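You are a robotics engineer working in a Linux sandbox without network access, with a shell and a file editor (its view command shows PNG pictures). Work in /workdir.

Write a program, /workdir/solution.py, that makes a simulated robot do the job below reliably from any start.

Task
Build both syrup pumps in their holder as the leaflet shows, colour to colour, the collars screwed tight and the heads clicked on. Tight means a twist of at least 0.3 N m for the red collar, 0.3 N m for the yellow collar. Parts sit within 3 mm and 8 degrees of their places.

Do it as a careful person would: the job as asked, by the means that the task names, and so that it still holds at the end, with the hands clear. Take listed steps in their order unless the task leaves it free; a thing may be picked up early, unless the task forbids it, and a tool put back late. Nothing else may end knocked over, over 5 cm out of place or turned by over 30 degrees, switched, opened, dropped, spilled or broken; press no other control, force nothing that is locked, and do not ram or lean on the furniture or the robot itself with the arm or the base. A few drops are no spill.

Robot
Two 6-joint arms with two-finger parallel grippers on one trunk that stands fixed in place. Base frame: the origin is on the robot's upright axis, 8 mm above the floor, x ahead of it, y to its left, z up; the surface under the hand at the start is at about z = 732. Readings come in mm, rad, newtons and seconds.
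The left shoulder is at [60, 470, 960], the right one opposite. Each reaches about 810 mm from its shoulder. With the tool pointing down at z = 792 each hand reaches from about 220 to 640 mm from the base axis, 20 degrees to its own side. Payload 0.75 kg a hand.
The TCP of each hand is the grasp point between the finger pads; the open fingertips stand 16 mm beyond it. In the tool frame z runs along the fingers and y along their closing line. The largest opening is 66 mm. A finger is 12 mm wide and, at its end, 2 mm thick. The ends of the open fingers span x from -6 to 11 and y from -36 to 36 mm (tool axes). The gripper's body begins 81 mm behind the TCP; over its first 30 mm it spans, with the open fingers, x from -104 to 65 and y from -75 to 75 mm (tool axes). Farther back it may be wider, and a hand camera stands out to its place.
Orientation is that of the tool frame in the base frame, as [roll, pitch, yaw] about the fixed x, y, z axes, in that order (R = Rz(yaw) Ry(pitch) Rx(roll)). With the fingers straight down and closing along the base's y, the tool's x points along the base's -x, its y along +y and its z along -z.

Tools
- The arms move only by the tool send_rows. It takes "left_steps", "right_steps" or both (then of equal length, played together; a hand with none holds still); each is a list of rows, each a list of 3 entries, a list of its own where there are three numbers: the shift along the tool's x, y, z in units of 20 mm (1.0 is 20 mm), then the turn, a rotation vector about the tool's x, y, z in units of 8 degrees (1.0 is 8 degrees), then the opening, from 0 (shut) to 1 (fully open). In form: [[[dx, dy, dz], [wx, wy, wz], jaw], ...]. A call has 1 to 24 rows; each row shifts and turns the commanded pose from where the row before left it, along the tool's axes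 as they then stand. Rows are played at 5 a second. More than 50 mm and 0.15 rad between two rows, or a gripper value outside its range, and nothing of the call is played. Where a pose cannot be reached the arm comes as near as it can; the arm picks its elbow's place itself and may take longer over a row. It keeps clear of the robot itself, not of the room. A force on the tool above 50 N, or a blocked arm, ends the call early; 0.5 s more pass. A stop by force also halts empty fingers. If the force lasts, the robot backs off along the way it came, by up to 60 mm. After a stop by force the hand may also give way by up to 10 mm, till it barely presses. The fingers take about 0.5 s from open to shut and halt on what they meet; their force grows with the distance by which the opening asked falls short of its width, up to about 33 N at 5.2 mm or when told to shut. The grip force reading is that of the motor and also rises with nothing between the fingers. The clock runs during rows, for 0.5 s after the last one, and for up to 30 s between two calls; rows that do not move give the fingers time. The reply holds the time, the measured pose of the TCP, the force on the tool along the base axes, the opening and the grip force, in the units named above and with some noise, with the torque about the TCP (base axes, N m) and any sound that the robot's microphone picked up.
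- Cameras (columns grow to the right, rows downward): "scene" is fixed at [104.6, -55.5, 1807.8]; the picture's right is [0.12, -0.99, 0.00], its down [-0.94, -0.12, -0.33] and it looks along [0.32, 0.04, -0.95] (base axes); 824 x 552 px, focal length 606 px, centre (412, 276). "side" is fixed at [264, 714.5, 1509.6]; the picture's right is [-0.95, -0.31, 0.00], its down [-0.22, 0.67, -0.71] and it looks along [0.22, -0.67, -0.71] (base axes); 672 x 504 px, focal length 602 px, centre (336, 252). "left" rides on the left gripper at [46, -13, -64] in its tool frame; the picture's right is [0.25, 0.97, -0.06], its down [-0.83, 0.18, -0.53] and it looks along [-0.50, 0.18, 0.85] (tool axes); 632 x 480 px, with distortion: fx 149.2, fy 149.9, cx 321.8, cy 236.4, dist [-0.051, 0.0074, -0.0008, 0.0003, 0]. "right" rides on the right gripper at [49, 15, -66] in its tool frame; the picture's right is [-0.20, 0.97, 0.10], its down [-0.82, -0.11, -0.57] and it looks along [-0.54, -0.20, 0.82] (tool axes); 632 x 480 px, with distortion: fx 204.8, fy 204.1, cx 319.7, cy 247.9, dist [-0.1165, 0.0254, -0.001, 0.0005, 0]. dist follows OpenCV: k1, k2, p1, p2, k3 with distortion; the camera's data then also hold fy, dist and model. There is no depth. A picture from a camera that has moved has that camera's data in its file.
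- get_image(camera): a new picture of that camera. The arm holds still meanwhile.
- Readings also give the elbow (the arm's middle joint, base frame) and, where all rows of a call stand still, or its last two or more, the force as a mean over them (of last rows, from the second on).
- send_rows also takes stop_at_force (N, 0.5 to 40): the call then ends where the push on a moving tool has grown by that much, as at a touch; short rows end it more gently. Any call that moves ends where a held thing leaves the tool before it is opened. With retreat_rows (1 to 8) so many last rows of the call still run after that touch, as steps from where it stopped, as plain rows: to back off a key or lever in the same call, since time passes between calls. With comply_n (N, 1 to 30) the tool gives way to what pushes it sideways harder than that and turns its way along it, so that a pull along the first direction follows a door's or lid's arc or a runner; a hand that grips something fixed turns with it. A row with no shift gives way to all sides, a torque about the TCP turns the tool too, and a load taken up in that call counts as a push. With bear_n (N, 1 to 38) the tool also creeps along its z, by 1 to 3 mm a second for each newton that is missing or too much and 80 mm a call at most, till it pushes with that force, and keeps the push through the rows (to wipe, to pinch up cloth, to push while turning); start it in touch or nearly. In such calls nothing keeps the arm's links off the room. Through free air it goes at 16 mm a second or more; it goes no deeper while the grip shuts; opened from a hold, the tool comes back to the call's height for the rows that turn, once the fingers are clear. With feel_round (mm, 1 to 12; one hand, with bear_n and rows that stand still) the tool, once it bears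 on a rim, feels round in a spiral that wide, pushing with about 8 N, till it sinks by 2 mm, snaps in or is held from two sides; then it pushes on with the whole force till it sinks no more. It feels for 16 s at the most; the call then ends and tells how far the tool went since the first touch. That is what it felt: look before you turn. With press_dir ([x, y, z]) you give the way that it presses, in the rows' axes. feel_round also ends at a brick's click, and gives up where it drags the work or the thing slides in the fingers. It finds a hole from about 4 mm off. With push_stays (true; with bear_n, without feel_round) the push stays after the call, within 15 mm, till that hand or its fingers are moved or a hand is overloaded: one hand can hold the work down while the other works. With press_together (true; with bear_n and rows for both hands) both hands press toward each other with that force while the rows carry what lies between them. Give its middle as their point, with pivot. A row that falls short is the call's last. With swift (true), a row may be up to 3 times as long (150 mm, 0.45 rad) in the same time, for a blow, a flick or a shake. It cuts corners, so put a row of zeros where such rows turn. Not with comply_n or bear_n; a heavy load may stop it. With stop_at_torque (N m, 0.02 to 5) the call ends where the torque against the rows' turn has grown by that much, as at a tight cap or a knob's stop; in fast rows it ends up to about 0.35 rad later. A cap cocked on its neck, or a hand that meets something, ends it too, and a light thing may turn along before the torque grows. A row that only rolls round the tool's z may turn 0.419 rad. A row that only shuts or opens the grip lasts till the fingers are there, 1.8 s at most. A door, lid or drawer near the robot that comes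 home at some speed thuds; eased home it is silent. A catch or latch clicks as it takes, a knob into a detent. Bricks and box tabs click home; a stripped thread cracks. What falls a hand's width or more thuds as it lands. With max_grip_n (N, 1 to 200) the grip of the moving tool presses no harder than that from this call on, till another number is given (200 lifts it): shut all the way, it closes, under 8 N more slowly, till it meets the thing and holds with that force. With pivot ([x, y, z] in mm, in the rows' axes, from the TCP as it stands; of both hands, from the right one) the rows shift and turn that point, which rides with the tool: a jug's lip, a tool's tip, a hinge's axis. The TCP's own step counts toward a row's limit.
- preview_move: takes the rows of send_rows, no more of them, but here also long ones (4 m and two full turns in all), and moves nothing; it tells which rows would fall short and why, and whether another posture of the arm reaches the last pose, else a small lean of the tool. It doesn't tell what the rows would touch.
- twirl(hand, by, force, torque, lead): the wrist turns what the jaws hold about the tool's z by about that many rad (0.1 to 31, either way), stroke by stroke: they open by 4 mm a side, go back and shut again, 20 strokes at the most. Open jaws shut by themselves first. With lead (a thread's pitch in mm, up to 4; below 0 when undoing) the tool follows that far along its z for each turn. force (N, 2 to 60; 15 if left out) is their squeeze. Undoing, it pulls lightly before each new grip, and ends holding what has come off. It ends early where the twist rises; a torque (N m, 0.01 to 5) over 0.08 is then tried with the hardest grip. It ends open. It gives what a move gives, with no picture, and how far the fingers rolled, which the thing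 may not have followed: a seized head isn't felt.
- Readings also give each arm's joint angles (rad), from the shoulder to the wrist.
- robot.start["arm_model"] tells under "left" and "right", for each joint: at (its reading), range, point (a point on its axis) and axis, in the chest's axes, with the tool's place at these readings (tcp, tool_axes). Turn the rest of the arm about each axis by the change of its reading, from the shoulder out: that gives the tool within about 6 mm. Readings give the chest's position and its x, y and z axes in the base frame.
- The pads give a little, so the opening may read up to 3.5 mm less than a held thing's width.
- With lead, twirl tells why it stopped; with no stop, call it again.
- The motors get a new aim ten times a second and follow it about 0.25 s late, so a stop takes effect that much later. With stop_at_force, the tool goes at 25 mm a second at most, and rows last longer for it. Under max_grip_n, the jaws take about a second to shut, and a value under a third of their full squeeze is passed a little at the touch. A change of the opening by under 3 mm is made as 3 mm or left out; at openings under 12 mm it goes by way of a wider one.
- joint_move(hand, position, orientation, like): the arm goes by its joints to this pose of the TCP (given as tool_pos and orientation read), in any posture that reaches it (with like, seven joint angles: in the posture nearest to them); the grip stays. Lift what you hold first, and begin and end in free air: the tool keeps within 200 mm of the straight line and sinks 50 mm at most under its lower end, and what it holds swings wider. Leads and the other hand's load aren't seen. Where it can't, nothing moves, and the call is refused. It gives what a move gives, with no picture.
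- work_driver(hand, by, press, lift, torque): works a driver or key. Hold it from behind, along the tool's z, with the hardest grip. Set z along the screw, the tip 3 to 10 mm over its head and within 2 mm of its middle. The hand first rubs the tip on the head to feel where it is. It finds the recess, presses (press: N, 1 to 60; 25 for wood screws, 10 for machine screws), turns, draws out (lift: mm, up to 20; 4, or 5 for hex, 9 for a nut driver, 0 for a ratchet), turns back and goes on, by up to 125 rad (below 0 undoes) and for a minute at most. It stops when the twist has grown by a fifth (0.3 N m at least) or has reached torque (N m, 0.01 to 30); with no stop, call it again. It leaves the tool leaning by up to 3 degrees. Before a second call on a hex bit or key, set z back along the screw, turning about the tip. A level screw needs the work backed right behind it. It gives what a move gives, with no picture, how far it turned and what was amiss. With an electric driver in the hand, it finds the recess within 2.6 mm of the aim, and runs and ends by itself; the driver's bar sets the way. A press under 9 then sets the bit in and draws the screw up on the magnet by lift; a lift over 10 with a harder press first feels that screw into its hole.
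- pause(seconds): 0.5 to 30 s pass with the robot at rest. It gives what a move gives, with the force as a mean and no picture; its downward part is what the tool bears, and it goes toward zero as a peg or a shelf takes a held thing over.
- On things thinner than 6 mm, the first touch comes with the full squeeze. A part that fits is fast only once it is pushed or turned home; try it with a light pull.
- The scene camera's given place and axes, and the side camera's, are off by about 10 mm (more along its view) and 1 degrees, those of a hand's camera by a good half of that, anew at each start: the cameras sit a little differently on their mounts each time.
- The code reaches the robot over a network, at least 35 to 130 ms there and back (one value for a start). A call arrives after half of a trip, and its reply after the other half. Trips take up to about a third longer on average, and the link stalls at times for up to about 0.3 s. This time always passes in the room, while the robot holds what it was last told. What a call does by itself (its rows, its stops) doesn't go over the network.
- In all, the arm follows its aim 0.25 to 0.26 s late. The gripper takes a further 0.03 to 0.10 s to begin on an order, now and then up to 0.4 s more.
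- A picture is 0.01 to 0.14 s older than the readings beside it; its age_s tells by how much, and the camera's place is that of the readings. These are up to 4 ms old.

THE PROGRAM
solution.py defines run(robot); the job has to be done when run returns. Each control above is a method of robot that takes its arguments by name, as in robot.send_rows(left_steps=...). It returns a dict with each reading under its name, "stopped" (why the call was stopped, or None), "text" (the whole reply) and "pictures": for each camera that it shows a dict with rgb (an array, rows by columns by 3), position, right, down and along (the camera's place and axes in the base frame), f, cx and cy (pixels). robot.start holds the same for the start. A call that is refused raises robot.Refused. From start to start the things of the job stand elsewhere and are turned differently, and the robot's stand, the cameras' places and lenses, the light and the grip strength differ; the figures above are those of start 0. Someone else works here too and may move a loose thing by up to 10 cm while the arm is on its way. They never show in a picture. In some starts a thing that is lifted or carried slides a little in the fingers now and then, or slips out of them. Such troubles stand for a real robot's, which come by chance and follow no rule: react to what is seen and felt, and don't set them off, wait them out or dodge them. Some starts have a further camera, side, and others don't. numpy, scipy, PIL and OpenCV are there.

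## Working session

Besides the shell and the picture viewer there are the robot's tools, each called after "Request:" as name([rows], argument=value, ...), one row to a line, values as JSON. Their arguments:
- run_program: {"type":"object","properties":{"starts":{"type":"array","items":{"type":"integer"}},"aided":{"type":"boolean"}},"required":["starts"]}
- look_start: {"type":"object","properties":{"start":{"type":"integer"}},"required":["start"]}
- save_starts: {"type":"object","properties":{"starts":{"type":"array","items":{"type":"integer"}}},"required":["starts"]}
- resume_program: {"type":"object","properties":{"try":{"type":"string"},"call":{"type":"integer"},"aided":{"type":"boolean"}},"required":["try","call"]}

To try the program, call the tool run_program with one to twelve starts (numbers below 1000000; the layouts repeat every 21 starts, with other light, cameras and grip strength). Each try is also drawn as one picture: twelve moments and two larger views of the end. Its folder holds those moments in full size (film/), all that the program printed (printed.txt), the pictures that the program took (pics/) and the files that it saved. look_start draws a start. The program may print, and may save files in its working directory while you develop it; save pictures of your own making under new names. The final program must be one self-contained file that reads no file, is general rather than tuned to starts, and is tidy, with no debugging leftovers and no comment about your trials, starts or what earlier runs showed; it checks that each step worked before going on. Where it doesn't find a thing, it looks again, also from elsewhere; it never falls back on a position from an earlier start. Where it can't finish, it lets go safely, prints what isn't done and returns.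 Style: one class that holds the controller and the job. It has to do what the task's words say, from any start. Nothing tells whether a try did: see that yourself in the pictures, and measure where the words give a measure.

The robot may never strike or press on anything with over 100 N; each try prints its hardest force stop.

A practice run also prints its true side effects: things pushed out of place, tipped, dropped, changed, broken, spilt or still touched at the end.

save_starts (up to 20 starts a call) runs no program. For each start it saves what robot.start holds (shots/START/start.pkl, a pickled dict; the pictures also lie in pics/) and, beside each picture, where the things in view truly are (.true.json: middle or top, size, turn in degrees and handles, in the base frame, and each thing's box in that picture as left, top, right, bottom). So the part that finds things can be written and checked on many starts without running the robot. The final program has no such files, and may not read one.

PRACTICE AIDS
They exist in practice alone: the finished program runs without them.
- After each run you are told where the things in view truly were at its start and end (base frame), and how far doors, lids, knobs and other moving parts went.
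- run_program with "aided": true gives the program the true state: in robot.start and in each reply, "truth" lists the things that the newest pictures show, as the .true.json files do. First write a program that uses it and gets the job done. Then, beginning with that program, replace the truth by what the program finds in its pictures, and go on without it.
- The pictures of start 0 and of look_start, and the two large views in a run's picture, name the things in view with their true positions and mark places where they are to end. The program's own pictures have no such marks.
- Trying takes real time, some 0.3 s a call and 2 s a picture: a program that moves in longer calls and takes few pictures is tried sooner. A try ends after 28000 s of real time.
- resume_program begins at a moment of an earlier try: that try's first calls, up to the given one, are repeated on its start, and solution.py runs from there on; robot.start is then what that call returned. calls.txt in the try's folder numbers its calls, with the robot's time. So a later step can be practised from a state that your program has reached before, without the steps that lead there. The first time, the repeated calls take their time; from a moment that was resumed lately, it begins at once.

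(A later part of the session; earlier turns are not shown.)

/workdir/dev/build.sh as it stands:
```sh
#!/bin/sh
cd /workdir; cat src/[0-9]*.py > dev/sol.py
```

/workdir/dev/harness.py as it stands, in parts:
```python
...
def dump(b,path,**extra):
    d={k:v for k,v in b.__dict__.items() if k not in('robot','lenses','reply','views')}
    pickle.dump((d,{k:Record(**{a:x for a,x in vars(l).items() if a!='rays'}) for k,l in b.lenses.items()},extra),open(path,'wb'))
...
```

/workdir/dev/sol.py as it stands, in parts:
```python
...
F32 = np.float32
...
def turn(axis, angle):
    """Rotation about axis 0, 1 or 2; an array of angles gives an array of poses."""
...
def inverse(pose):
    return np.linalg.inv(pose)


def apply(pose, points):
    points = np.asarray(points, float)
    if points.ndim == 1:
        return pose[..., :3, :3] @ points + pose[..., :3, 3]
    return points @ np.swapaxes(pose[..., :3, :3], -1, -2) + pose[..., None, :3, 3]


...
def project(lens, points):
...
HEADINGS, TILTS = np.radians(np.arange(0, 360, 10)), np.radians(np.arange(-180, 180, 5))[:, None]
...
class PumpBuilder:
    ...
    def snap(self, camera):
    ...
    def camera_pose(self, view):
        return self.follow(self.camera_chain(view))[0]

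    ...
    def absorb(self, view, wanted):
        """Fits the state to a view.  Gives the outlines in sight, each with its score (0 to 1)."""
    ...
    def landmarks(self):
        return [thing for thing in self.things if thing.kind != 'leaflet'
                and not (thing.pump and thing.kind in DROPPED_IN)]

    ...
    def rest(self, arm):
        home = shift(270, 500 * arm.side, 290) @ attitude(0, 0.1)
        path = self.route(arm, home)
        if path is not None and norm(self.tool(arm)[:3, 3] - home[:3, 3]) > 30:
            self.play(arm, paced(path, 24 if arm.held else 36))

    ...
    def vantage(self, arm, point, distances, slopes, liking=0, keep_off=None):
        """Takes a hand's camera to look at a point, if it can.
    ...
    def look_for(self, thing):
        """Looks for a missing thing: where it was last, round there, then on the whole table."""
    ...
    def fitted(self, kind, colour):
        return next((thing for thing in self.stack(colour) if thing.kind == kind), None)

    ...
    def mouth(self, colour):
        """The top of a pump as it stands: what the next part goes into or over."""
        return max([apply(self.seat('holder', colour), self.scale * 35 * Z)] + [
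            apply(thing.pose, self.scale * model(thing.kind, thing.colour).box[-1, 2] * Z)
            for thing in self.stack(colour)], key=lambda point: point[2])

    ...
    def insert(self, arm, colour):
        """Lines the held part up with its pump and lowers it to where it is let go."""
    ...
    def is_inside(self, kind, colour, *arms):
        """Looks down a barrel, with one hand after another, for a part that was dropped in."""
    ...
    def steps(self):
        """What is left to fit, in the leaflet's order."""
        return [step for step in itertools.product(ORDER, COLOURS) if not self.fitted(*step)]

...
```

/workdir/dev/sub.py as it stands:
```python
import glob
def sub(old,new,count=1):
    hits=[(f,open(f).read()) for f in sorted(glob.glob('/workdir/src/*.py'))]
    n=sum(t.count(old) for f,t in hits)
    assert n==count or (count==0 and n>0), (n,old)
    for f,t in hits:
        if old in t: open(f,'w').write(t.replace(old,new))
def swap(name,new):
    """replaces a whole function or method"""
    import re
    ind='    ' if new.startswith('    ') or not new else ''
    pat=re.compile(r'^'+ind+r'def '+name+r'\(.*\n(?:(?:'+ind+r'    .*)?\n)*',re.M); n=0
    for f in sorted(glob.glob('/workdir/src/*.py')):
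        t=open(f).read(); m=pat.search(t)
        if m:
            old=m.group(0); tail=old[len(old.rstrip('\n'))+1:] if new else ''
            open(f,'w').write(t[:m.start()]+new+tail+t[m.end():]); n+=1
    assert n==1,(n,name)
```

View /workdir/tmp/a.png

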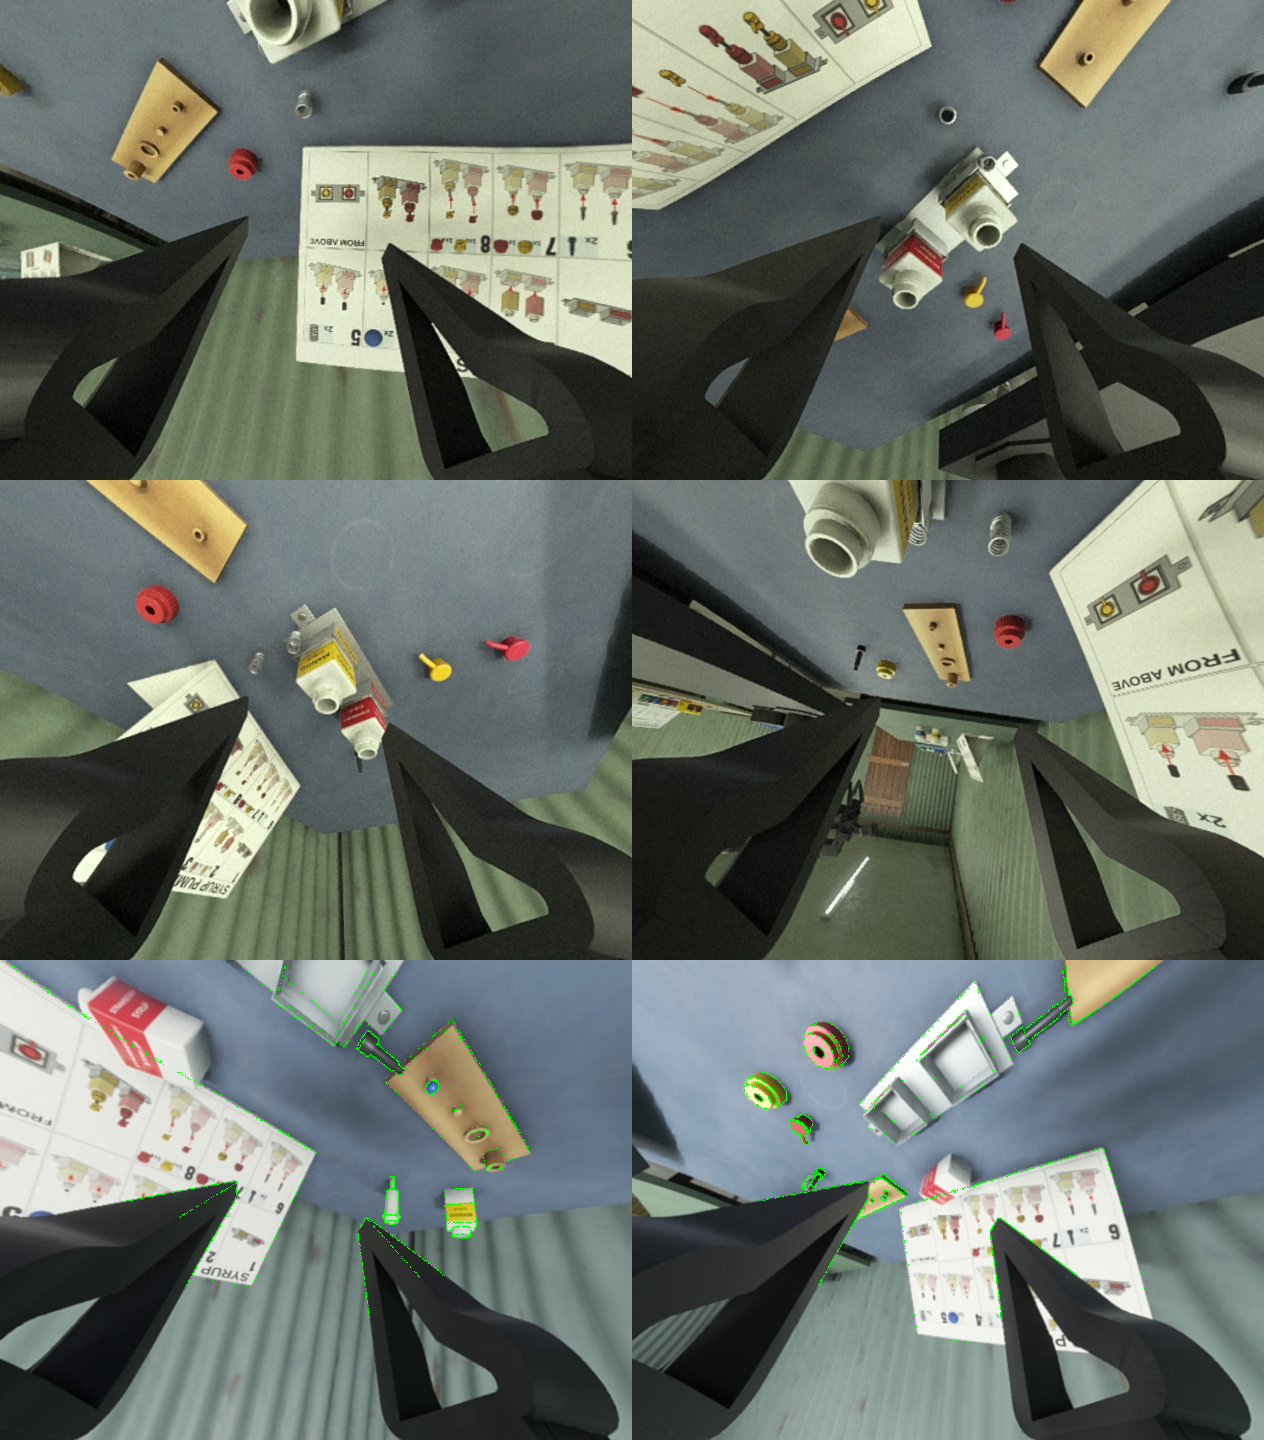

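```bash
cd /workdir; export OPENBLAS_NUM_THREADS=1; cat > tmp/ed.py <<'EOF'
import sys,json; sys.path.insert(0,'/workdir/dev')
from sub import sub, swap
swap('is_inside','''    def is_inside(self, kind, colour, *arms):
        """Looks down a barrel, with one hand after another, for a part that was dropped in.

        The ball hides the light ring of its seat; the spring's coil makes a wider light ring.
        """
        circles = np.multiply.outer((0.3, 3.4, 2, 6, 9), turn(2, HEADINGS)[:, :3, 0]) + 79 * Z
        for arm in arms:
            if self.vantage(arm, self.mouth(colour), (100, 130), (0,)):
                view = self.snap(arm.hand)
                self.absorb(view, self.landmarks())
                barrel = inverse(self.camera_pose(view)) @ self.fitted('barrel', colour).pose
                spots = F32(project(view.lens, apply(barrel, self.scale * circles)))
                light = cv2.remap(view.images[0][..., 0], spots, None, cv2.INTER_CUBIC).mean(1)
                seat, coil, wall = light[2:] - light[:2].mean()
                if {'ball': seat < 0.06 * wall, 'spring': coil > 0.32 * wall}[kind]:
                    return True
        return False
''')
sub('''# These fall down the barrel, and leave the middle of its bore at most this bright against the rest.
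DROPPED_IN = {'ball': 0.82, 'spring': 0.38}
''','''DROPPED_IN = ('ball', 'spring')                              # these fall down the barrel
''')
sub('''                self.look_for(thing)
        thing = self.first''','''                self.look_for(thing)
        if self.steps()[0] != (kind, colour):                # it has turned up in its pump
            return
        thing = self.first''')
json.dump({'79':dict(bottle=[.2],plunger=[.5],head=[.3]),'80':dict(barrel=[.4],spring=[.3],collar=[.5]),'81':dict(ball=[.15],collar=[.1],head=[.9]),
 '82':dict(bottle=[.5],spring=[.7],plunger=[.1]),'83':dict(barrel=[.7],collar=[.3],head=[.05]),'84':dict(plunger=[.8],collar=[.8],head=[.6])},open('/workdir/dev/inject.json','w'))
EOF
python tmp/ed.py && sh dev/build.sh && python -c "
import sys; sys.path.insert(0,'dev'); import harness"
```

```text
(no output)
```

Request:
run_program(starts=[79,80,81,82,83,84], aided=true)

```text
start 79: the program ran to its end; ended at 1538 s after 922 calls; force stops 0; side effects: none; picture: runs/039_start79/film.png
truly, at the start (base frame, mm): strawberry bottle middle [361.0, 137.0, 777.0], turned -38.0 degrees; pump barrel middle [434.0, 81.0, 779.0], turned 8.0 degrees; valve ball middle [499.0, 246.0, 756.0], turned -105.0 degrees; pump spring middle [595.0, 316.0, 746.0], turned -9.0 degrees; pump plunger middle [373.0, 310.0, 757.0], turned 83.0 degrees; mango bottle middle [464.0, -157.0, 777.0], turned 121.0 degrees; pump barrel middle [529.0, -51.0, 782.0], turned 157.0 degrees; pump spring middle [601.0, 21.0, 746.0], turned -153.0 degrees; pump plunger middle [580.0, -363.0, 757.0], turned 20.0 degrees; red collar middle [376.0, 470.0, 745.0], turned 35.0 degrees; red pump head middle [401.0, -24.0, 742.0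], turned -174.0 degrees; yellow collar middle [326.0, -200.0, 745.0], turned -115.0 degrees; yellow pump head middle [293.0, -113.0, 742.0], turned 57.0 degrees; drying rack middle [561.0, -194.0, 748.0], turned -82.0 degrees; drying rack middle [520.0, 324.0, 748.0], turned -105.0 degrees
truly, at the end (base frame, mm): strawberry bottle middle [518.0, 84.0, 781.0], turned -89.0 degrees; pump barrel middle [519.0, -12.0, 790.0], turned 7.0 degrees; valve ball middle [518.0, 83.0, 782.0], turned -62.0 degrees; pump spring middle [517.0, 84.0, 805.0], turned -51.0 degrees; pump plunger middle [518.0, 84.0, 845.0], turned -95.0 degrees; mango bottle middle [519.0, -12.0, 781.0], turned 90.0 degrees; pump barrel middle [518.0, 83.0, 790.0], turned -158.0 degrees; pump spring middle [518.0, -13.0, 805.0], turned -174.0 degrees; pump plunger middle [519.0, -12.0, 845.0], turned 27.0 degrees; red collar middle [518.0, 84.0, 827.0], turned 94.0 degrees; red pump head middle [506.0, 83.0, 871.0], turned -89.0 degrees; yellow collar middle [519.0, -12.0, 827.0], turned 154.0 degrees; yellow pump head middle [506.0, -13.0, 870.0], turned -89.0 degrees; drying rack middle [520.0, 324.0, 748.0], turned -105.0 degrees

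start 80: the program ran to its end; ended at 1412 s after 886 calls; force stops 0; side effects: none; picture: runs/039_start80/film.png
truly, at the start (base frame, mm): strawberry bottle middle [573.0, 482.0, 776.0], turned -42.0 degrees; pump barrel middle [380.0, 208.0, 778.0], turned -40.0 degrees; valve ball middle [613.0, 220.0, 755.0], turned -97.0 degrees; pump spring middle [467.0, 417.0, 745.0], turned -127.0 degrees; pump plunger middle [357.0, 405.0, 756.0], turned 44.0 degrees; mango bottle middle [680.0, -233.0, 776.0], turned 118.0 degrees; pump barrel middle [440.0, -93.0, 778.0], turned 66.0 degrees; valve ball middle [534.0, -131.0, 755.0], turned -89.0 degrees; pump spring middle [489.0, -413.0, 745.0], turned 44.0 degrees; pump plunger middle [474.0, -367.0, 756.0], turned -69.0 degrees; red collar middle [352.0, 18.0, 744.0], turned 26.0 degrees; red pump head middle [596.0, -14.0, 741.0], turned 78.0 degrees; yellow collar middle [424.0, -202.0, 744.0], turned 78.0 degrees; yellow pump head middle [354.0, -107.0, 741.0], turned -57.0 degrees; drying rack middle [623.0, 302.0, 747.0], turned -97.0 degrees; drying rack middle [536.0, -213.0, 747.0], turned -89.0 degrees
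truly, at the end (base frame, mm): strawberry bottle middle [502.0, 117.0, 780.0], turned -94.0 degrees; pump barrel middle [502.0, 118.0, 790.0], turned 6.0 degrees; valve ball middle [502.0, 118.0, 782.0], turned -121.0 degrees; pump spring middle [502.0, 118.0, 805.0], turned 103.0 degrees; pump plunger middle [502.0, 117.0, 845.0], turned 67.0 degrees; mango bottle middle [498.0, 21.0, 780.0], turned 178.0 degrees; pump barrel middle [498.0, 20.0, 790.0], turned 63.0 degrees; pump spring middle [497.0, 20.0, 805.0], turned -8.0 degrees; pump plunger middle [498.0, 20.0, 845.0], turned -102.0 degrees; red collar middle [502.0, 117.0, 827.0], turned 145.0 degrees; red pump head middle [489.0, 118.0, 871.0], turned -92.0 degrees; yellow collar middle [498.0, 21.0, 827.0], turned 86.0 degrees; yellow pump head middle [485.0, 21.0, 871.0], turned -93.0 degrees

start 81: the program ran to its end; ended at 896 s after 434 calls; force stops 0; side effects: none; picture: runs/039_start81/film.png
truly, at the start (base frame, mm): strawberry bottle middle [308.0, 445.0, 785.0], turned 122.0 degrees; pump barrel middle [272.0, 198.0, 787.0], turned -174.0 degrees; valve ball middle [565.0, 238.0, 762.0], turned -65.0 degrees; pump spring middle [622.0, 295.0, 751.0], turned 83.0 degrees; pump plunger middle [415.0, 305.0, 763.0], turned 79.0 degrees; mango bottle middle [709.0, -188.0, 785.0], turned -92.0 degrees; pump barrel middle [488.0, -322.0, 787.0], turned -164.0 degrees; valve ball middle [549.0, -148.0, 762.0], turned -71.0 degrees; pump spring middle [478.0, -18.0, 751.0], turned 4.0 degrees; pump plunger middle [404.0, -96.0, 763.0], turned 74.0 degrees; red collar middle [606.0, -15.0, 750.0], turned 31.0 degrees; red pump head middle [465.0, 101.0, 747.0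], turned -159.0 degrees; yellow collar middle [613.0, -82.0, 750.0], turned -175.0 degrees; yellow pump head middle [256.0, 261.0, 747.0], turned -1.0 degrees; drying rack middle [526.0, 319.0, 754.0], turned -65.0 degrees
truly, at the end (base frame, mm): strawberry bottle middle [529.0, 88.0, 789.0], turned 96.0 degrees; pump barrel middle [529.0, 88.0, 800.0], turned 153.0 degrees; valve ball middle [685.0, 65.0, 742.0], turned 159.0 degrees; pump spring middle [622.0, 295.0, 751.0], turned 83.0 degrees; pump plunger middle [415.0, 305.0, 763.0], turned 79.0 degrees; mango bottle middle [538.0, -19.0, 789.0], turned -84.0 degrees; pump barrel middle [538.0, -18.0, 800.0], turned -17.0 degrees; valve ball middle [549.0, -148.0, 762.0], turned -71.0 degrees; pump spring middle [478.0, -18.0, 751.0], turned 4.0 degrees; pump plunger middle [404.0, -96.0, 763.0], turned 74.0 degrees; red collar middle [611.0, -45.0, 756.0], turned -32.0 degrees; red pump head middle [465.0, 101.0, 747.0], turned -159.0 degrees; yellow collar middle [614.0, -86.0, 750.0], turned -174.0 degrees; yellow pump head middle [256.0, 261.0, 747.0], turned -1.0 degrees; drying rack middle [526.0, 319.0, 754.0], turned -65.0 degrees

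start 82: the program ran to its end; ended at 1657 s after 1006 calls; force stops 0; side effects: none; picture: runs/039_start82/film.png
truly, at the start (base frame, mm): strawberry bottle middle [349.0, 328.0, 789.0], turned -74.0 degrees; pump barrel middle [452.0, 131.0, 791.0], turned -60.0 degrees; valve ball middle [532.0, 187.0, 767.0], turned -89.0 degrees; pump spring middle [353.0, -14.0, 756.0], turned -104.0 degrees; pump plunger middle [399.0, 146.0, 768.0], turned -147.0 degrees; mango bottle middle [648.0, -179.0, 789.0], turned -126.0 degrees; pump barrel middle [649.0, -261.0, 791.0], turned 163.0 degrees; valve ball middle [527.0, -258.0, 767.0], turned -94.0 degrees; pump spring middle [395.0, -135.0, 756.0], turned -120.0 degrees; pump plunger middle [561.0, -154.0, 768.0], turned 109.0 degrees; red collar middle [631.0, 166.0, 755.0], turned 67.0 degrees; red pump head middle [651.0, 43.0, 752.0], turned 99.0 degrees; yellow collar middle [392.0, -253.0, 755.0], turned 53.0 degrees; yellow pump head middle [628.0, -74.0, 752.0], turned -14.0 degrees; drying rack middle [521.0, -345.0, 759.0], turned -94.0 degrees; drying rack middle [531.0, 274.0, 759.0], turned -89.0 degrees
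truly, at the end (base frame, mm): strawberry bottle middle [492.0, -1.0, 793.0], turned -178.0 degrees; pump barrel middle [492.0, -1.0, 803.0], turned -36.0 degrees; valve ball middle [492.0, -1.0, 795.0], turned -82.0 degrees; pump spring middle [491.0, 0.0, 820.0], turned -126.0 degrees; pump plunger middle [491.0, -1.0, 862.0], turned 96.0 degrees; mango bottle middle [494.0, -102.0, 793.0], turned -89.0 degrees; pump barrel middle [494.0, -102.0, 803.0], turned -176.0 degrees; valve ball middle [494.0, -102.0, 795.0], turned -84.0 degrees; pump spring middle [494.0, -102.0, 820.0], turned -140.0 degrees; pump plunger middle [494.0, -102.0, 862.0], turned 53.0 degrees; red collar middle [492.0, -1.0, 843.0], turned 109.0 degrees; red pump head middle [478.0, -1.0, 888.0], turned -90.0 degrees; yellow collar middle [494.0, -102.0, 843.0], turned -14.0 degrees; yellow pump head middle [481.0, -102.0, 889.0], turned -88.0 degrees; drying rack middle [521.0, -345.0, 759.0], turned -94.0 degrees; drying rack middle [532.0, 274.0, 759.0], turned -89.0 degrees

start 83: the program ran to its end; ended at 1342 s after 841 calls; force stops 0; side effects: none; picture: runs/039_start83/film.png
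truly, at the start (base frame, mm): strawberry bottle middle [659.0, 156.0, 787.0], turned -94.0 degrees; pump barrel middle [394.0, 301.0, 789.0], turned -44.0 degrees; valve ball middle [483.0, 216.0, 763.0], turned -93.0 degrees; pump spring middle [567.0, 419.0, 752.0], turned -40.0 degrees; pump plunger middle [752.0, 316.0, 764.0], turned 121.0 degrees; mango bottle middle [503.0, -400.0, 787.0], turned -171.0 degrees; pump barrel middle [633.0, -470.0, 789.0], turned 75.0 degrees; valve ball middle [620.0, -159.0, 763.0], turned -91.0 degrees; pump spring middle [523.0, -231.0, 752.0], turned -15.0 degrees; pump plunger middle [446.0, -291.0, 764.0], turned -106.0 degrees; red collar middle [598.0, 286.0, 751.0], turned -36.0 degrees; red pump head middle [345.0, -51.0, 748.0], turned -114.0 degrees; yellow collar middle [412.0, 120.0, 751.0], turned -114.0 degrees; yellow pump head middle [415.0, -58.0, 748.0], turned -131.0 degrees; drying rack middle [487.0, 308.0, 755.0], turned -93.0 degrees; drying rack middle [618.0, -250.0, 755.0], turned -91.0 degrees
truly, at the end (base frame, mm): strawberry bottle middle [547.0, 68.0, 791.0], turned -89.0 degrees; pump barrel middle [547.0, 68.0, 802.0], turned -106.0 degrees; pump spring middle [546.0, 69.0, 819.0], turned -34.0 degrees; pump plunger middle [547.0, 68.0, 864.0], turned 113.0 degrees; mango bottle middle [552.0, -40.0, 791.0], turned -178.0 degrees; pump barrel middle [551.0, -40.0, 802.0], turned 82.0 degrees; valve ball middle [551.0, -40.0, 793.0], turned -98.0 degrees; pump spring middle [551.0, -39.0, 819.0], turned -60.0 degrees; pump plunger middle [551.0, -40.0, 864.0], turned -160.0 degrees; red collar middle [547.0, 68.0, 844.0], turned -34.0 degrees; red pump head middle [532.0, 67.0,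 893.0], turned -87.0 degrees; yellow collar middle [552.0, -40.0, 844.0], turned -73.0 degrees; yellow pump head middle [537.0, -41.0, 892.0], turned -87.0 degrees; drying rack middle [486.0, 308.0, 755.0], turned -93.0 degrees

start 84: the program ran to its end; ended at 2014 s after 1062 calls; force stops 0; side effects: none; picture: runs/039_start84/film.png
truly, at the start (base frame, mm): strawberry bottle middle [446.0, 54.0, 782.0], turned 113.0 degrees; pump barrel middle [659.0, 68.0, 784.0], turned 47.0 degrees; valve ball middle [486.0, 160.0, 759.0], turned -78.0 degrees; pump spring middle [620.0, 426.0, 748.0], turned 113.0 degrees; pump plunger middle [516.0, 41.0, 764.0], turned 22.0 degrees; mango bottle middle [405.0, -358.0, 782.0], turned -138.0 degrees; pump barrel middle [462.0, -70.0, 784.0], turned -32.0 degrees; valve ball middle [596.0, -268.0, 759.0], turned -88.0 degrees; pump spring middle [619.0, -149.0, 748.0], turned 10.0 degrees; pump plunger middle [395.0, -467.0, 760.0], turned 13.0 degrees; red collar middle [639.0, -48.0, 747.0], turned -132.0 degrees; red pump head middle [347.0, -28.0, 744.0], turned 29.0 degrees; yellow collar middle [405.0, -144.0, 747.0], turned -14.0 degrees; yellow pump head middle [594.0, 312.0, 744.0], turned 87.0 degrees; drying rack middle [467.0, 247.0, 750.0], turned -78.0 degrees; drying rack middle [600.0, -357.0, 750.0], turned -88.0 degrees
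truly, at the end (base frame, mm): strawberry bottle middle [521.0, 25.0, 786.0], turned 83.0 degrees; pump barrel middle [522.0, 24.0, 796.0], turned 17.0 degrees; pump spring middle [522.0, 24.0, 813.0], turned 104.0 degrees; pump plunger middle [521.0, 25.0, 856.0], turned -169.0 degrees; mango bottle middle [511.0, -79.0, 786.0], turned -97.0 degrees; pump barrel middle [511.0, -79.0, 796.0], turned -36.0 degrees; valve ball middle [511.0, -79.0, 788.0], turned -54.0 degrees; pump spring middle [511.0, -79.0, 813.0], turned 3.0 degrees; pump plunger middle [511.0, -79.0, 856.0], turned -24.0 degrees; red collar middle [521.0, 25.0, 837.0], turned 109.0 degrees; red pump head middle [336.0, -130.0, 744.0], turned 50.0 degrees; yellow collar middle [511.0, -79.0, 837.0], turned -30.0 degrees; yellow pump head middle [594.0, 312.0, 744.0], turned 87.0 degrees; drying rack middle [466.0, 247.0, 750.0], turned -78.0 degrees
```

```bash
cd /workdir; for r in runs/039*; do echo == $r; grep -E "DROP|trying again|look_for|Stopped|Both|MISSING|Error|!! PEEK|lies nowhere" $r/log.txt | grep -v "(test)" | cut -c1-110 | head -16; done
```

```text
== runs/039_start79
[62 153s] !! look_for head [ 280. -113.   -0.]
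[124 283s] !! DROP bottle at [358.2 130.7  88.7] ax [-0.6  0.1] yaw 53 ERR [  2.2   6.2 -63.5] tyaw -38.0
[129 288s] !! look_for bottle [359. 131.  90.]
[409 753s] !! DROP plunger at [462.6 211.  107.7] ax [ 1.8 -2.6] ERR [-88.3  99.1 -82.8]
[414 759s] !! look_for plunger [463. 211. 108.]
[808 1352s] !! DROP head at [420.8 -23.4 115.5] ax [ 0.5 -0.7] yaw -70 ERR [-16.6 -13.  -89.5] tyaw -174.0
[813 1358s] !! look_for head [422. -25. 119.]
Both pumps are built.
== runs/039_start80
[151 288s] !! DROP barrel at [394.8 185.6  93. ] ax [0.6 0.6] ERR [-15.3  21.9 -70.1]
[156 294s] !! look_for barrel [395. 185.  93.]
[301 544s] !! DROP spring at [487.  376.4 104.9] ax [-0.2 -0.1] ERR [-18.   40.6 -81.9]
[306 551s] !! look_for spring [487. 376. 105.]
[476 827s] !! DROP collar at [402.3  41.1 160.5] ax [-0.1 -1. ] ERR [ -48.3  -22.9 -137.8]
[481 834s] !! look_for collar [402.  41. 160.]
Both pumps are built.
== runs/039_start81
[50 132s] !! DROP collar at [585.2  -7.   36.7] ax [1.2 0.9] ERR [ 18.5 -11.2 -18.8]
[55 138s] !! look_for collar [586.  -7.  37.]
yellow bottle: the bottle is not where it was seen; trying again
[107 236s] !! look_for bottle [ 694. -175.    0.]
[242 450s] !! DROP ball at [549.1 246.8  52. ] ax [-0.4  0.1] ERR [ 18.9 -10.8  -4.9]
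[247 458s] !! look_for ball [550. 246.  53.]
red ball: no hand can take the ball as it lies; trying again
[266 504s] !! look_for ball [667.  76.   0.]
red ball: no hand can take the ball as it lies; trying again
[280 536s] !! look_for ball [667.  76.  -0.]
red ball: no hand can take the ball as it lies; trying again
[294 569s] !! look_for ball [667.  76.  -0.]
red ball: no hand can take the ball as it lies; trying again
[308 601s] !! look_for ball [667.  76.  -0.]
red ball: no hand can take the ball as it lies; trying again
[322 634s] !! look_for ball [667.  76.  -0.]
== runs/039_start82
[49 136s] !! DROP bottle at [453.8 221.5 139.7] ax [  3.1 -11.4] yaw 51 ERR [-107.4  115.  -112.8] tyaw -74.0
[53 140s] !! look_for bottle [457. 221. 140.]
[316 578s] !! DROP spring at [435.7  -3.8 143.5] ax [ 0.6 -1.2] ERR [ -83.9   -9.9 -118.7]
[321 586s] !! look_for spring [437.  -4. 144.]
[416 775s] !! DROP plunger at [391.8 145.3  43.7] ax [0.2 2. ] ERR [  7.1  -1.2 -17.1]
[421 782s] !! look_for plunger [391. 146.  44.]
red head: the head did not go in; trying again
Both pumps are built.
== runs/039_start83
[109 225s] !! DROP barrel at [509.1 146.8 121.3] ax [ 2.3 -2.9] ERR [-117.2  155.8  -93. ]
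[113 229s] !! look_for barrel [508. 147. 121.]
[399 684s] !! DROP collar at [584.5 286.7 113.9] ax [ 0. -0.] ERR [ 12.5  -0.7 -87.6]
[404 690s] !! look_for collar [585. 287. 115.]
[725 1159s] !! DROP head at [342.3 -57.   35.3] ax [-0.4  0.5] yaw -25 ERR [14.5 -0.9 -8.9] tyaw -115.0
[730 1165s] !! look_for head [343. -56.  37.]
Both pumps are built.
== runs/039_start84
[50 136s] !! DROP collar at [357.6 162.3 123.1] ax [-0.  -0.1] ERR [  47.5 -306.2 -121. ]
[55 142s] !! look_for collar [357. 162. 120.]
[116 265s] !! DROP plunger at [368.3 227.1 128.6] ax [-2.4  0. ]
[121 271s] !! look_for plunger [367. 228. 129.]
yellow bottle: the bottle is not where it was seen; trying again
[173 371s] !! look_for bottle [ 397. -361.    1.]
[821 1326s] !! DROP head at [430.3 -12.4 163.8] ax [ 4.2 23.8] yaw 48 ERR [ -79.2  -14.1 -145.6] tyaw 28.0
[826 1331s] !! look_for head [431. -12. 163.]
red head: no hand can take the head as it lies; trying again
[846 1389s] !! look_for head [ 338. -142.   23.]
red head: no hand can take the head as it lies; trying again
[864 1441s] !! look_for head [ 338. -142.   23.]
red head: no hand can take the head as it lies; trying again
[882 1493s] !! look_for head [ 338. -142.   23.]
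red head: no hand can take the head as it lies; trying again
[900 1546s] !! look_for head [ 338. -142.   23.]
```

```bash
cd /workdir; echo '{}' > dev/inject.json; cat src/10_geometry* src/20_shapes*
```

```text
"""Builds two syrup pumps in their holder.

The parts are found by drawing models of them into the pictures.  One Kalman filter holds the
parts' poses together with the errors of the arms and cameras, so every picture also calibrates
the robot.  Poses are 4x4 matrices in mm, in the base's axes with z = 0 on the table top.
"""
import itertools
from collections import Counter, namedtuple
from contextlib import suppress
from functools import lru_cache
from types import SimpleNamespace as Record

import cv2
import numpy as np
from scipy.linalg import block_diag
from scipy.spatial import ConvexHull, cKDTree
from scipy.spatial.transform import Rotation

F32 = np.float32
X, Y, Z = np.eye(3)
norm = np.linalg.norm


# ---------------------------------------------------------------- poses

def shift(*vector):
    pose = np.eye(4)
    pose[:3, 3] = np.ravel(vector)
    return pose


def turn(axis, angle):
    """Rotation about axis 0, 1 or 2; an array of angles gives an array of poses."""
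    pose = np.tile(np.eye(4), np.shape(angle) + (1, 1))
    a, b = (axis + 1) % 3, (axis + 2) % 3
    pose[..., a, a] = pose[..., b, b] = np.cos(angle)
    pose[..., b, a] = np.sin(angle)
    pose[..., a, b] = -np.sin(angle)
    return pose


def twist(six):
    pose = shift(six[:3])
    pose[:3, :3] = cv2.Rodrigues(np.asarray(six[3:6], float))[0]
    return pose


def untwist(pose):
    return np.r_[pose[:3, 3], Rotation.from_matrix(pose[:3, :3]).as_rotvec()]


def inverse(pose):
    return np.linalg.inv(pose)


def apply(pose, points):
    points = np.asarray(points, float)
    if points.ndim == 1:
        return pose[..., :3, :3] @ points + pose[..., :3, 3]
    return points @ np.swapaxes(pose[..., :3, :3], -1, -2) + pose[..., None, :3, 3]


def adjoint(pose):
    """Carries a small twist from a frame into that frame's parent."""
    x, y, z = pose[:3, 3]
    out = np.zeros((6, 6))
    out[:3, :3] = out[3:, 3:] = pose[:3, :3]
    out[:3, 3:] = np.array([[0, -z, y], [z, 0, -x], [-y, x, 0]]) @ pose[:3, :3]
    return out


def between(start, end, shares):
    """Poses along the straight way from start to end."""
    step = untwist(inverse(start) @ end)
    return np.array([start @ twist(step * share) for share in shares])


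def stations(start, end, step):
    """Poses from after start to end that are at most step apart, a turn counting as an arc."""
    gap = untwist(inverse(start) @ end)
    count = int(max(norm(gap[:3]), 330 * norm(gap[3:])) / step) + 1
    return between(start, end, np.arange(1, count + 1) / count)


def yaw_of(pose):
    return np.arctan2(pose[1, 0] - pose[0, 1], pose[0, 0] + pose[1, 1])


def wrap(angle, period=2 * np.pi):
    return (angle + period / 2) % period - period / 2


def corners(low, high):
    return np.array(list(itertools.product(*zip(low, high))), float)


# ---------------------------------------------------------------- arm kinematics

SHOULDERS = {'left': (60, 470, 960), 'right': (60, -470, 960)}
UPPER_ARM, FOREARM, WRIST_TO_TCP = (59.55, 0, 300), 300, 199.7
DOWN = turn(1, np.pi)
FLANGE = shift(WRIST_TO_TCP, 0, 0) @ turn(1, np.pi / 2)
JOINTS = [(np.eye(4), 2), (np.eye(4), 1), (shift(UPPER_ARM) @ turn(1, -np.pi / 2), 1),
          (shift(FOREARM, 0, 0), 0), (np.eye(4), 1), (np.eye(4), 0)]
JOINT_LOW = np.array([-2.0, -1.2, 0.4, -2.8, 0.14, -2.8])    # short of stops and singularities
JOINT_HIGH = np.array([2.0, 1.22, 2.8, 2.8, 2.08, 2.8])
STIFFNESS = np.array([43, 300, 400, 10, 37, 10.4]) * 1000    # N mm per rad
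JOINT_SETS = np.array(list(itertools.product((0, 1), repeat=6)))
JOG_COSTS = np.array([0.1, 1.1, 0.9, 0.1, 0.2, 0.05])        # how coarsely each joint steps
PAD = np.array([3.5, 0, 11])                                 # where the fingers hold, tool frame


def link_poses(joints):
    """The six links and the tool, from the shoulder, for one posture or an array of them."""
    poses = [np.eye(4)]
    for k, (offset, axis) in enumerate(JOINTS):
        poses.append(poses[-1] @ offset @ turn(axis, joints[..., k]))
    return poses[1:] + [poses[-1] @ FLANGE]


def solve_joints(tool):
    """Elbow-up joint angles for tool poses given from the shoulder."""
    x, y, z = np.moveaxis(apply(tool, -WRIST_TO_TCP * Z), -1, 0)
    upper, lean = norm(UPPER_ARM), np.arctan2(UPPER_ARM[0], UPPER_ARM[2])
    span = np.clip(np.sqrt(x * x + y * y + z * z), 50, upper + FOREARM - 0.01)
    waist = np.arctan2(y, x)
    shoulder = (np.arctan2(np.hypot(x, y), z) - lean
                - np.arccos((upper ** 2 + span ** 2 - FOREARM ** 2) / (2 * upper * span)))
    elbow = lean + np.arccos((span ** 2 - upper ** 2 - FOREARM ** 2) / (2 * upper * FOREARM))
    rest = turn(1, np.pi / 2 - shoulder - elbow) @ turn(2, -waist) @ tool @ inverse(FLANGE)
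    return np.stack([waist, shoulder, elbow, np.arctan2(rest[..., 1, 0], -rest[..., 2, 0]),
                     np.arccos(np.clip(rest[..., 0, 0], -1, 1)),
                     np.arctan2(rest[..., 0, 1], rest[..., 0, 2])], -1)


def jacobian(joints, point):
    """Shift of a point of the tool and turn of the tool for each joint, in the base's axes."""
    poses = link_poses(joints)
    spot = apply(poses[-1], point)
    return np.array([np.r_[np.cross(pose[:3, axis], spot - pose[:3, 3]), pose[:3, axis]]
                     for pose, (_, axis) in zip(poses, JOINTS)]).T


def sharpened(joints, tool, lever):
    """Rounded joint readings improved by a tool pose whose turns count as at this lever."""
    now, weights = link_poses(joints)[-1], np.repeat((1, lever), 3)
    rates = weights[:, None] * jacobian(joints, np.zeros(3))
    error = weights * np.r_[(tool - now)[:3, 3], untwist(tool @ inverse(now))[3:]]
    return joints + np.linalg.solve(rates.T @ rates + 100 ** 2 * np.eye(6), rates.T @ error)


def joint_lag(joints, way):
    """How far each soft joint trails its command, by weight and by friction against its way."""
    poses = link_poses(joints)
    masses = [(1, 0.8, 0.7 * np.array(UPPER_ARM)), (2, 0.85, 180 * X), (5, 0.7, 90 * X + 8 * Z)]
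    load = np.array([sum(np.cross(apply(poses[link], at) - poses[k][:3, 3], -0.00981 * kg * Z)
                         @ poses[k][:3, axis] for link, kg, at in masses if link >= k)
                     for k, (_, axis) in enumerate(JOINTS)])
    friction = np.array([1.6, 3.4 + 1.4 * abs(load[1]), 7.5, 2.4, 4.0, 2.0])
    return (friction * way - load * [0, 2.95, 1.8, 15, 5, 0]) / 1000


def paced(path, step):
    """Resamples a joint path into rows of at most step mm that start and end gently."""
    path = np.array(path)
    tools = link_poses(path)[-1]
    lengths = np.maximum.reduce([norm(np.diff(tools[:, :3, 3], axis=0), axis=1),
                                 230 * norm(np.diff(tools[:, :3, :3], axis=0), axis=(1, 2)),
                                 200 * abs(np.diff(path, axis=0)).max(1)])
    along = np.r_[0, np.cumsum(lengths + 1e-6)]
    for count in itertools.count(1):
        rows = np.arange(count)
        steps = np.minimum(np.minimum(5 + 9 * rows, 1.5 + 3.5 * rows[::-1] ** 1.6), step)
        if steps.sum() >= along[-1]:
            marks = np.cumsum(steps) / steps.sum() * along[-1]
            return list(np.array([np.interp(marks, along, angles) for angles in path.T]).T)


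def attitude(heading, tilt):
    """Tool pose about its pads: fingers down, leaning by tilt so that they point to heading."""
    return turn(2, heading) @ turn(1, -np.asarray(tilt)) @ DOWN @ shift(-PAD)


# ---------------------------------------------------------------- models of the things

PAINT = {'white': (200, 200, 195), 'milk': (185, 188, 178), 'red': (190, 35, 60),
         'yellow': (205, 170, 20), 'black': (42, 42, 46), 'hole': (20, 20, 20),
         'steel': (160, 164, 168), 'blue': (45, 90, 185), 'wood': (165, 125, 80),
         'grey': (150, 154, 154), 'robot': (38, 38, 40)}
TABLE_PAINT = np.array([83., 95, 107])
COLOURS = ('red', 'yellow')


def hull(points, paint, pose=np.eye(4)):
    points = apply(pose, points)
    planes = np.unique(ConvexHull(points).equations.round(4) + 0.0, axis=0)
    return Record(form='hull', planes=planes.astype(F32), pose=np.eye(4), points=points,
                  paint=paint)


def block(low, high, paint, pose=np.eye(4)):
    return hull(corners(low, high), paint, pose)


def tube(radius, bottom, top, paint, bore=0, pose=np.eye(4)):
    rim = [(1.08 * radius * np.cos(a), 1.08 * radius * np.sin(a), z)
           for a in np.arange(8) * np.pi / 4 for z in (bottom, top)]
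    return Record(form='tube', radius=radius, bore=bore, bottom=bottom, top=top, pose=pose,
                  points=apply(pose, rim), paint=paint)


def sphere(radius, paint):
    return Record(form='sphere', radius=radius, pose=shift(radius * Z), paint=paint,
                  points=tube(radius, 0, 2 * radius, paint).points)


def holder_solids(left_colour):
    solids = [block((-39.6, -94.1, 0), (39.6, 94.1, 3.6), 'grey'),
              block((-11.7, -116, 0), (11.7, 116, 2), 'grey')]
    for colour in COLOURS:
        y = 50 if colour == left_colour else -50
        solids += [block((26, -29.4, 3.6), (29.4, 29.4, 35), 'grey',
                         shift(y * Y) @ turn(2, k * np.pi / 2)) for k in range(4)]
        solids.append(block((-29.7, y - 26.7, 8.2), (-29.4, y + 26.7, 28.9), colour))
    return solids


@lru_cache(None)
def model(kind, colour=None):
    """The solids of a thing at its nominal size, standing on its origin."""
    if kind == 'holder':
        solids = holder_solids(colour)
    elif kind == 'leaflet':
        solids = [block((0, -210, z), (2, 210, z + 34), 'white', turn(1, 0.52))
                  for z in range(0, 306, 34)] + [block((0, -210, 0), (192, 210, 2), 'white')]
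    elif kind == 'rack':
        solids = [block((-115, -35, 0), (115, 35, 9.8), 'wood'),
                  tube(5.5, 10, 20.7, 'wood', 0, shift(85 * X)),
                  tube(5, 10, 18, 'wood', 0, shift(30 * X)),
                  tube(13, 10, 18, 'wood', 10, shift(-25 * X)),
                  tube(11, 10, 34, 'wood', 5, shift(-85 * X))]
    elif kind == 'bottle':
        shoulder = np.r_[corners((-25, -25, 73.1), (25, 25, 75.6)),
                         corners((-14, -14, 78), (14, 14, 78.4))]
        solids = [block((-25, -25, 0), (25, 25, 34.4), 'white'),
                  block((-25, -25, 34.4), (25, 25, 73.1), colour), hull(shoulder, 'white'),
                  tube(15.9, 76, 94, 'white', 12.7), tube(12.7, 76, 78.6, 'hole')]
    elif kind == 'barrel':
        solids = [tube(3.9, 0, 35.3, 'milk'), tube(11.7, 35.3, 86.2, 'milk', 9.8),
                  tube(15.5, 86.2, 88.2, 'milk', 9.8), tube(12, 88.2, 98, 'milk', 9.8),
                  hull(np.r_[tube(3.7, 29, 30, 'milk').points,
                             tube(11, 35.5, 36, 'milk').points], 'milk')]
    elif kind == 'ball':
        solids = [sphere(6, 'blue')]
    elif kind == 'spring':
        solids = [tube(8.2, 0, 29.5, 'steel', 6.8)]
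    elif kind == 'plunger':
        solids = [tube(8.4, 0, 12.4, 'black'), tube(4.9, 12.4, 42.3, 'black'),
                  tube(3.5, 42.3, 52, 'black')]
    elif kind == 'collar':
        solids = [tube(20.1, 0, 15, colour, 16.6), tube(20.1, 15, 17.3, colour, 12.8),
                  tube(15.5, 17.3, 28, colour, 12.8), tube(13, 25, 28, colour),
                  tube(5.2, 24.9, 28.1, 'hole')]
    elif kind == 'head':
        spout = shift(15.6 * Z) @ turn(1, -np.pi / 2)
        solids = [tube(10.5, 0, 13, colour), tube(14, 13, 20, colour), tube(12.4, 20, 22, colour),
                  tube(3.5, 10, 32.5, colour, 0, spout),
                  tube(3.5, 0, 9, colour, 0, spout @ shift(31.5 * Z) @ turn(1, -0.62))]
    elif kind == 'finger':
        solids = [hull(np.r_[corners((-1.5, 0, 15.7), (8.5, 1.7, 15.8)),
                             corners((-25.1, 6.5, -50), (21.5, 31, -49.9))] * (1, colour, 1),
                       'robot')]
    elif kind == 'knuckle':
        solids = [hull(np.r_[corners((-18, 3, -28), (19, 24, -27.9)),
                             corners((-27, 4, -80), (31, 34, -42))] * (1, colour, 1), 'robot')]
    elif kind == 'palm':
        solids = [block((-38, -75, -111), (38, 75, -78), 'robot'),
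                  block((-115, -27, -150), (-30, 27, -103), 'robot'),
                  block((-38, -38, -235), (38, 38, -111), 'robot')]
    elif kind == 'camera':
        solids = [block((-28, -16, -38), (21, 16, -4), 'robot')]
    elif kind == 'forearm':
        solids = [block((-40, -42, -42), (FOREARM, 42, 42), 'robot')]
    else:
        raise ValueError(kind)
    points = np.vstack([solid.points for solid in solids])
    middle = (points.min(0) + points.max(0)) / 2
    return Record(solids=solids, middle=middle, radius=norm(points - middle, axis=1).max(),
                  box=corners(points.min(0), points.max(0)))


def chords(points, count):
    """Points along all straight lines between the given ones."""
    first, second = np.triu_indices(len(points), 1)
    share = np.linspace(0, 1, count)[:, None, None]
    return (points[first] * share + points[second] * (1 - share)).reshape(-1, 3)


@lru_cache(None)
def skin(kind, colour=None):
    """A thinned cloud of points over a model, its corners included."""
    shape = model(kind, colour)
    points = np.vstack([solid.points for solid in shape.solids]
                       + [chords(solid.points, 25) for solid in shape.solids])
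    cell = 3 if kind == 'finger' else np.clip(shape.radius / 4, 4, 30)
    keep = np.unique(np.round(points / cell), axis=0, return_index=True)[1]
    return points[np.union1d(keep, np.arange(len(shape.solids[0].points)))]
```

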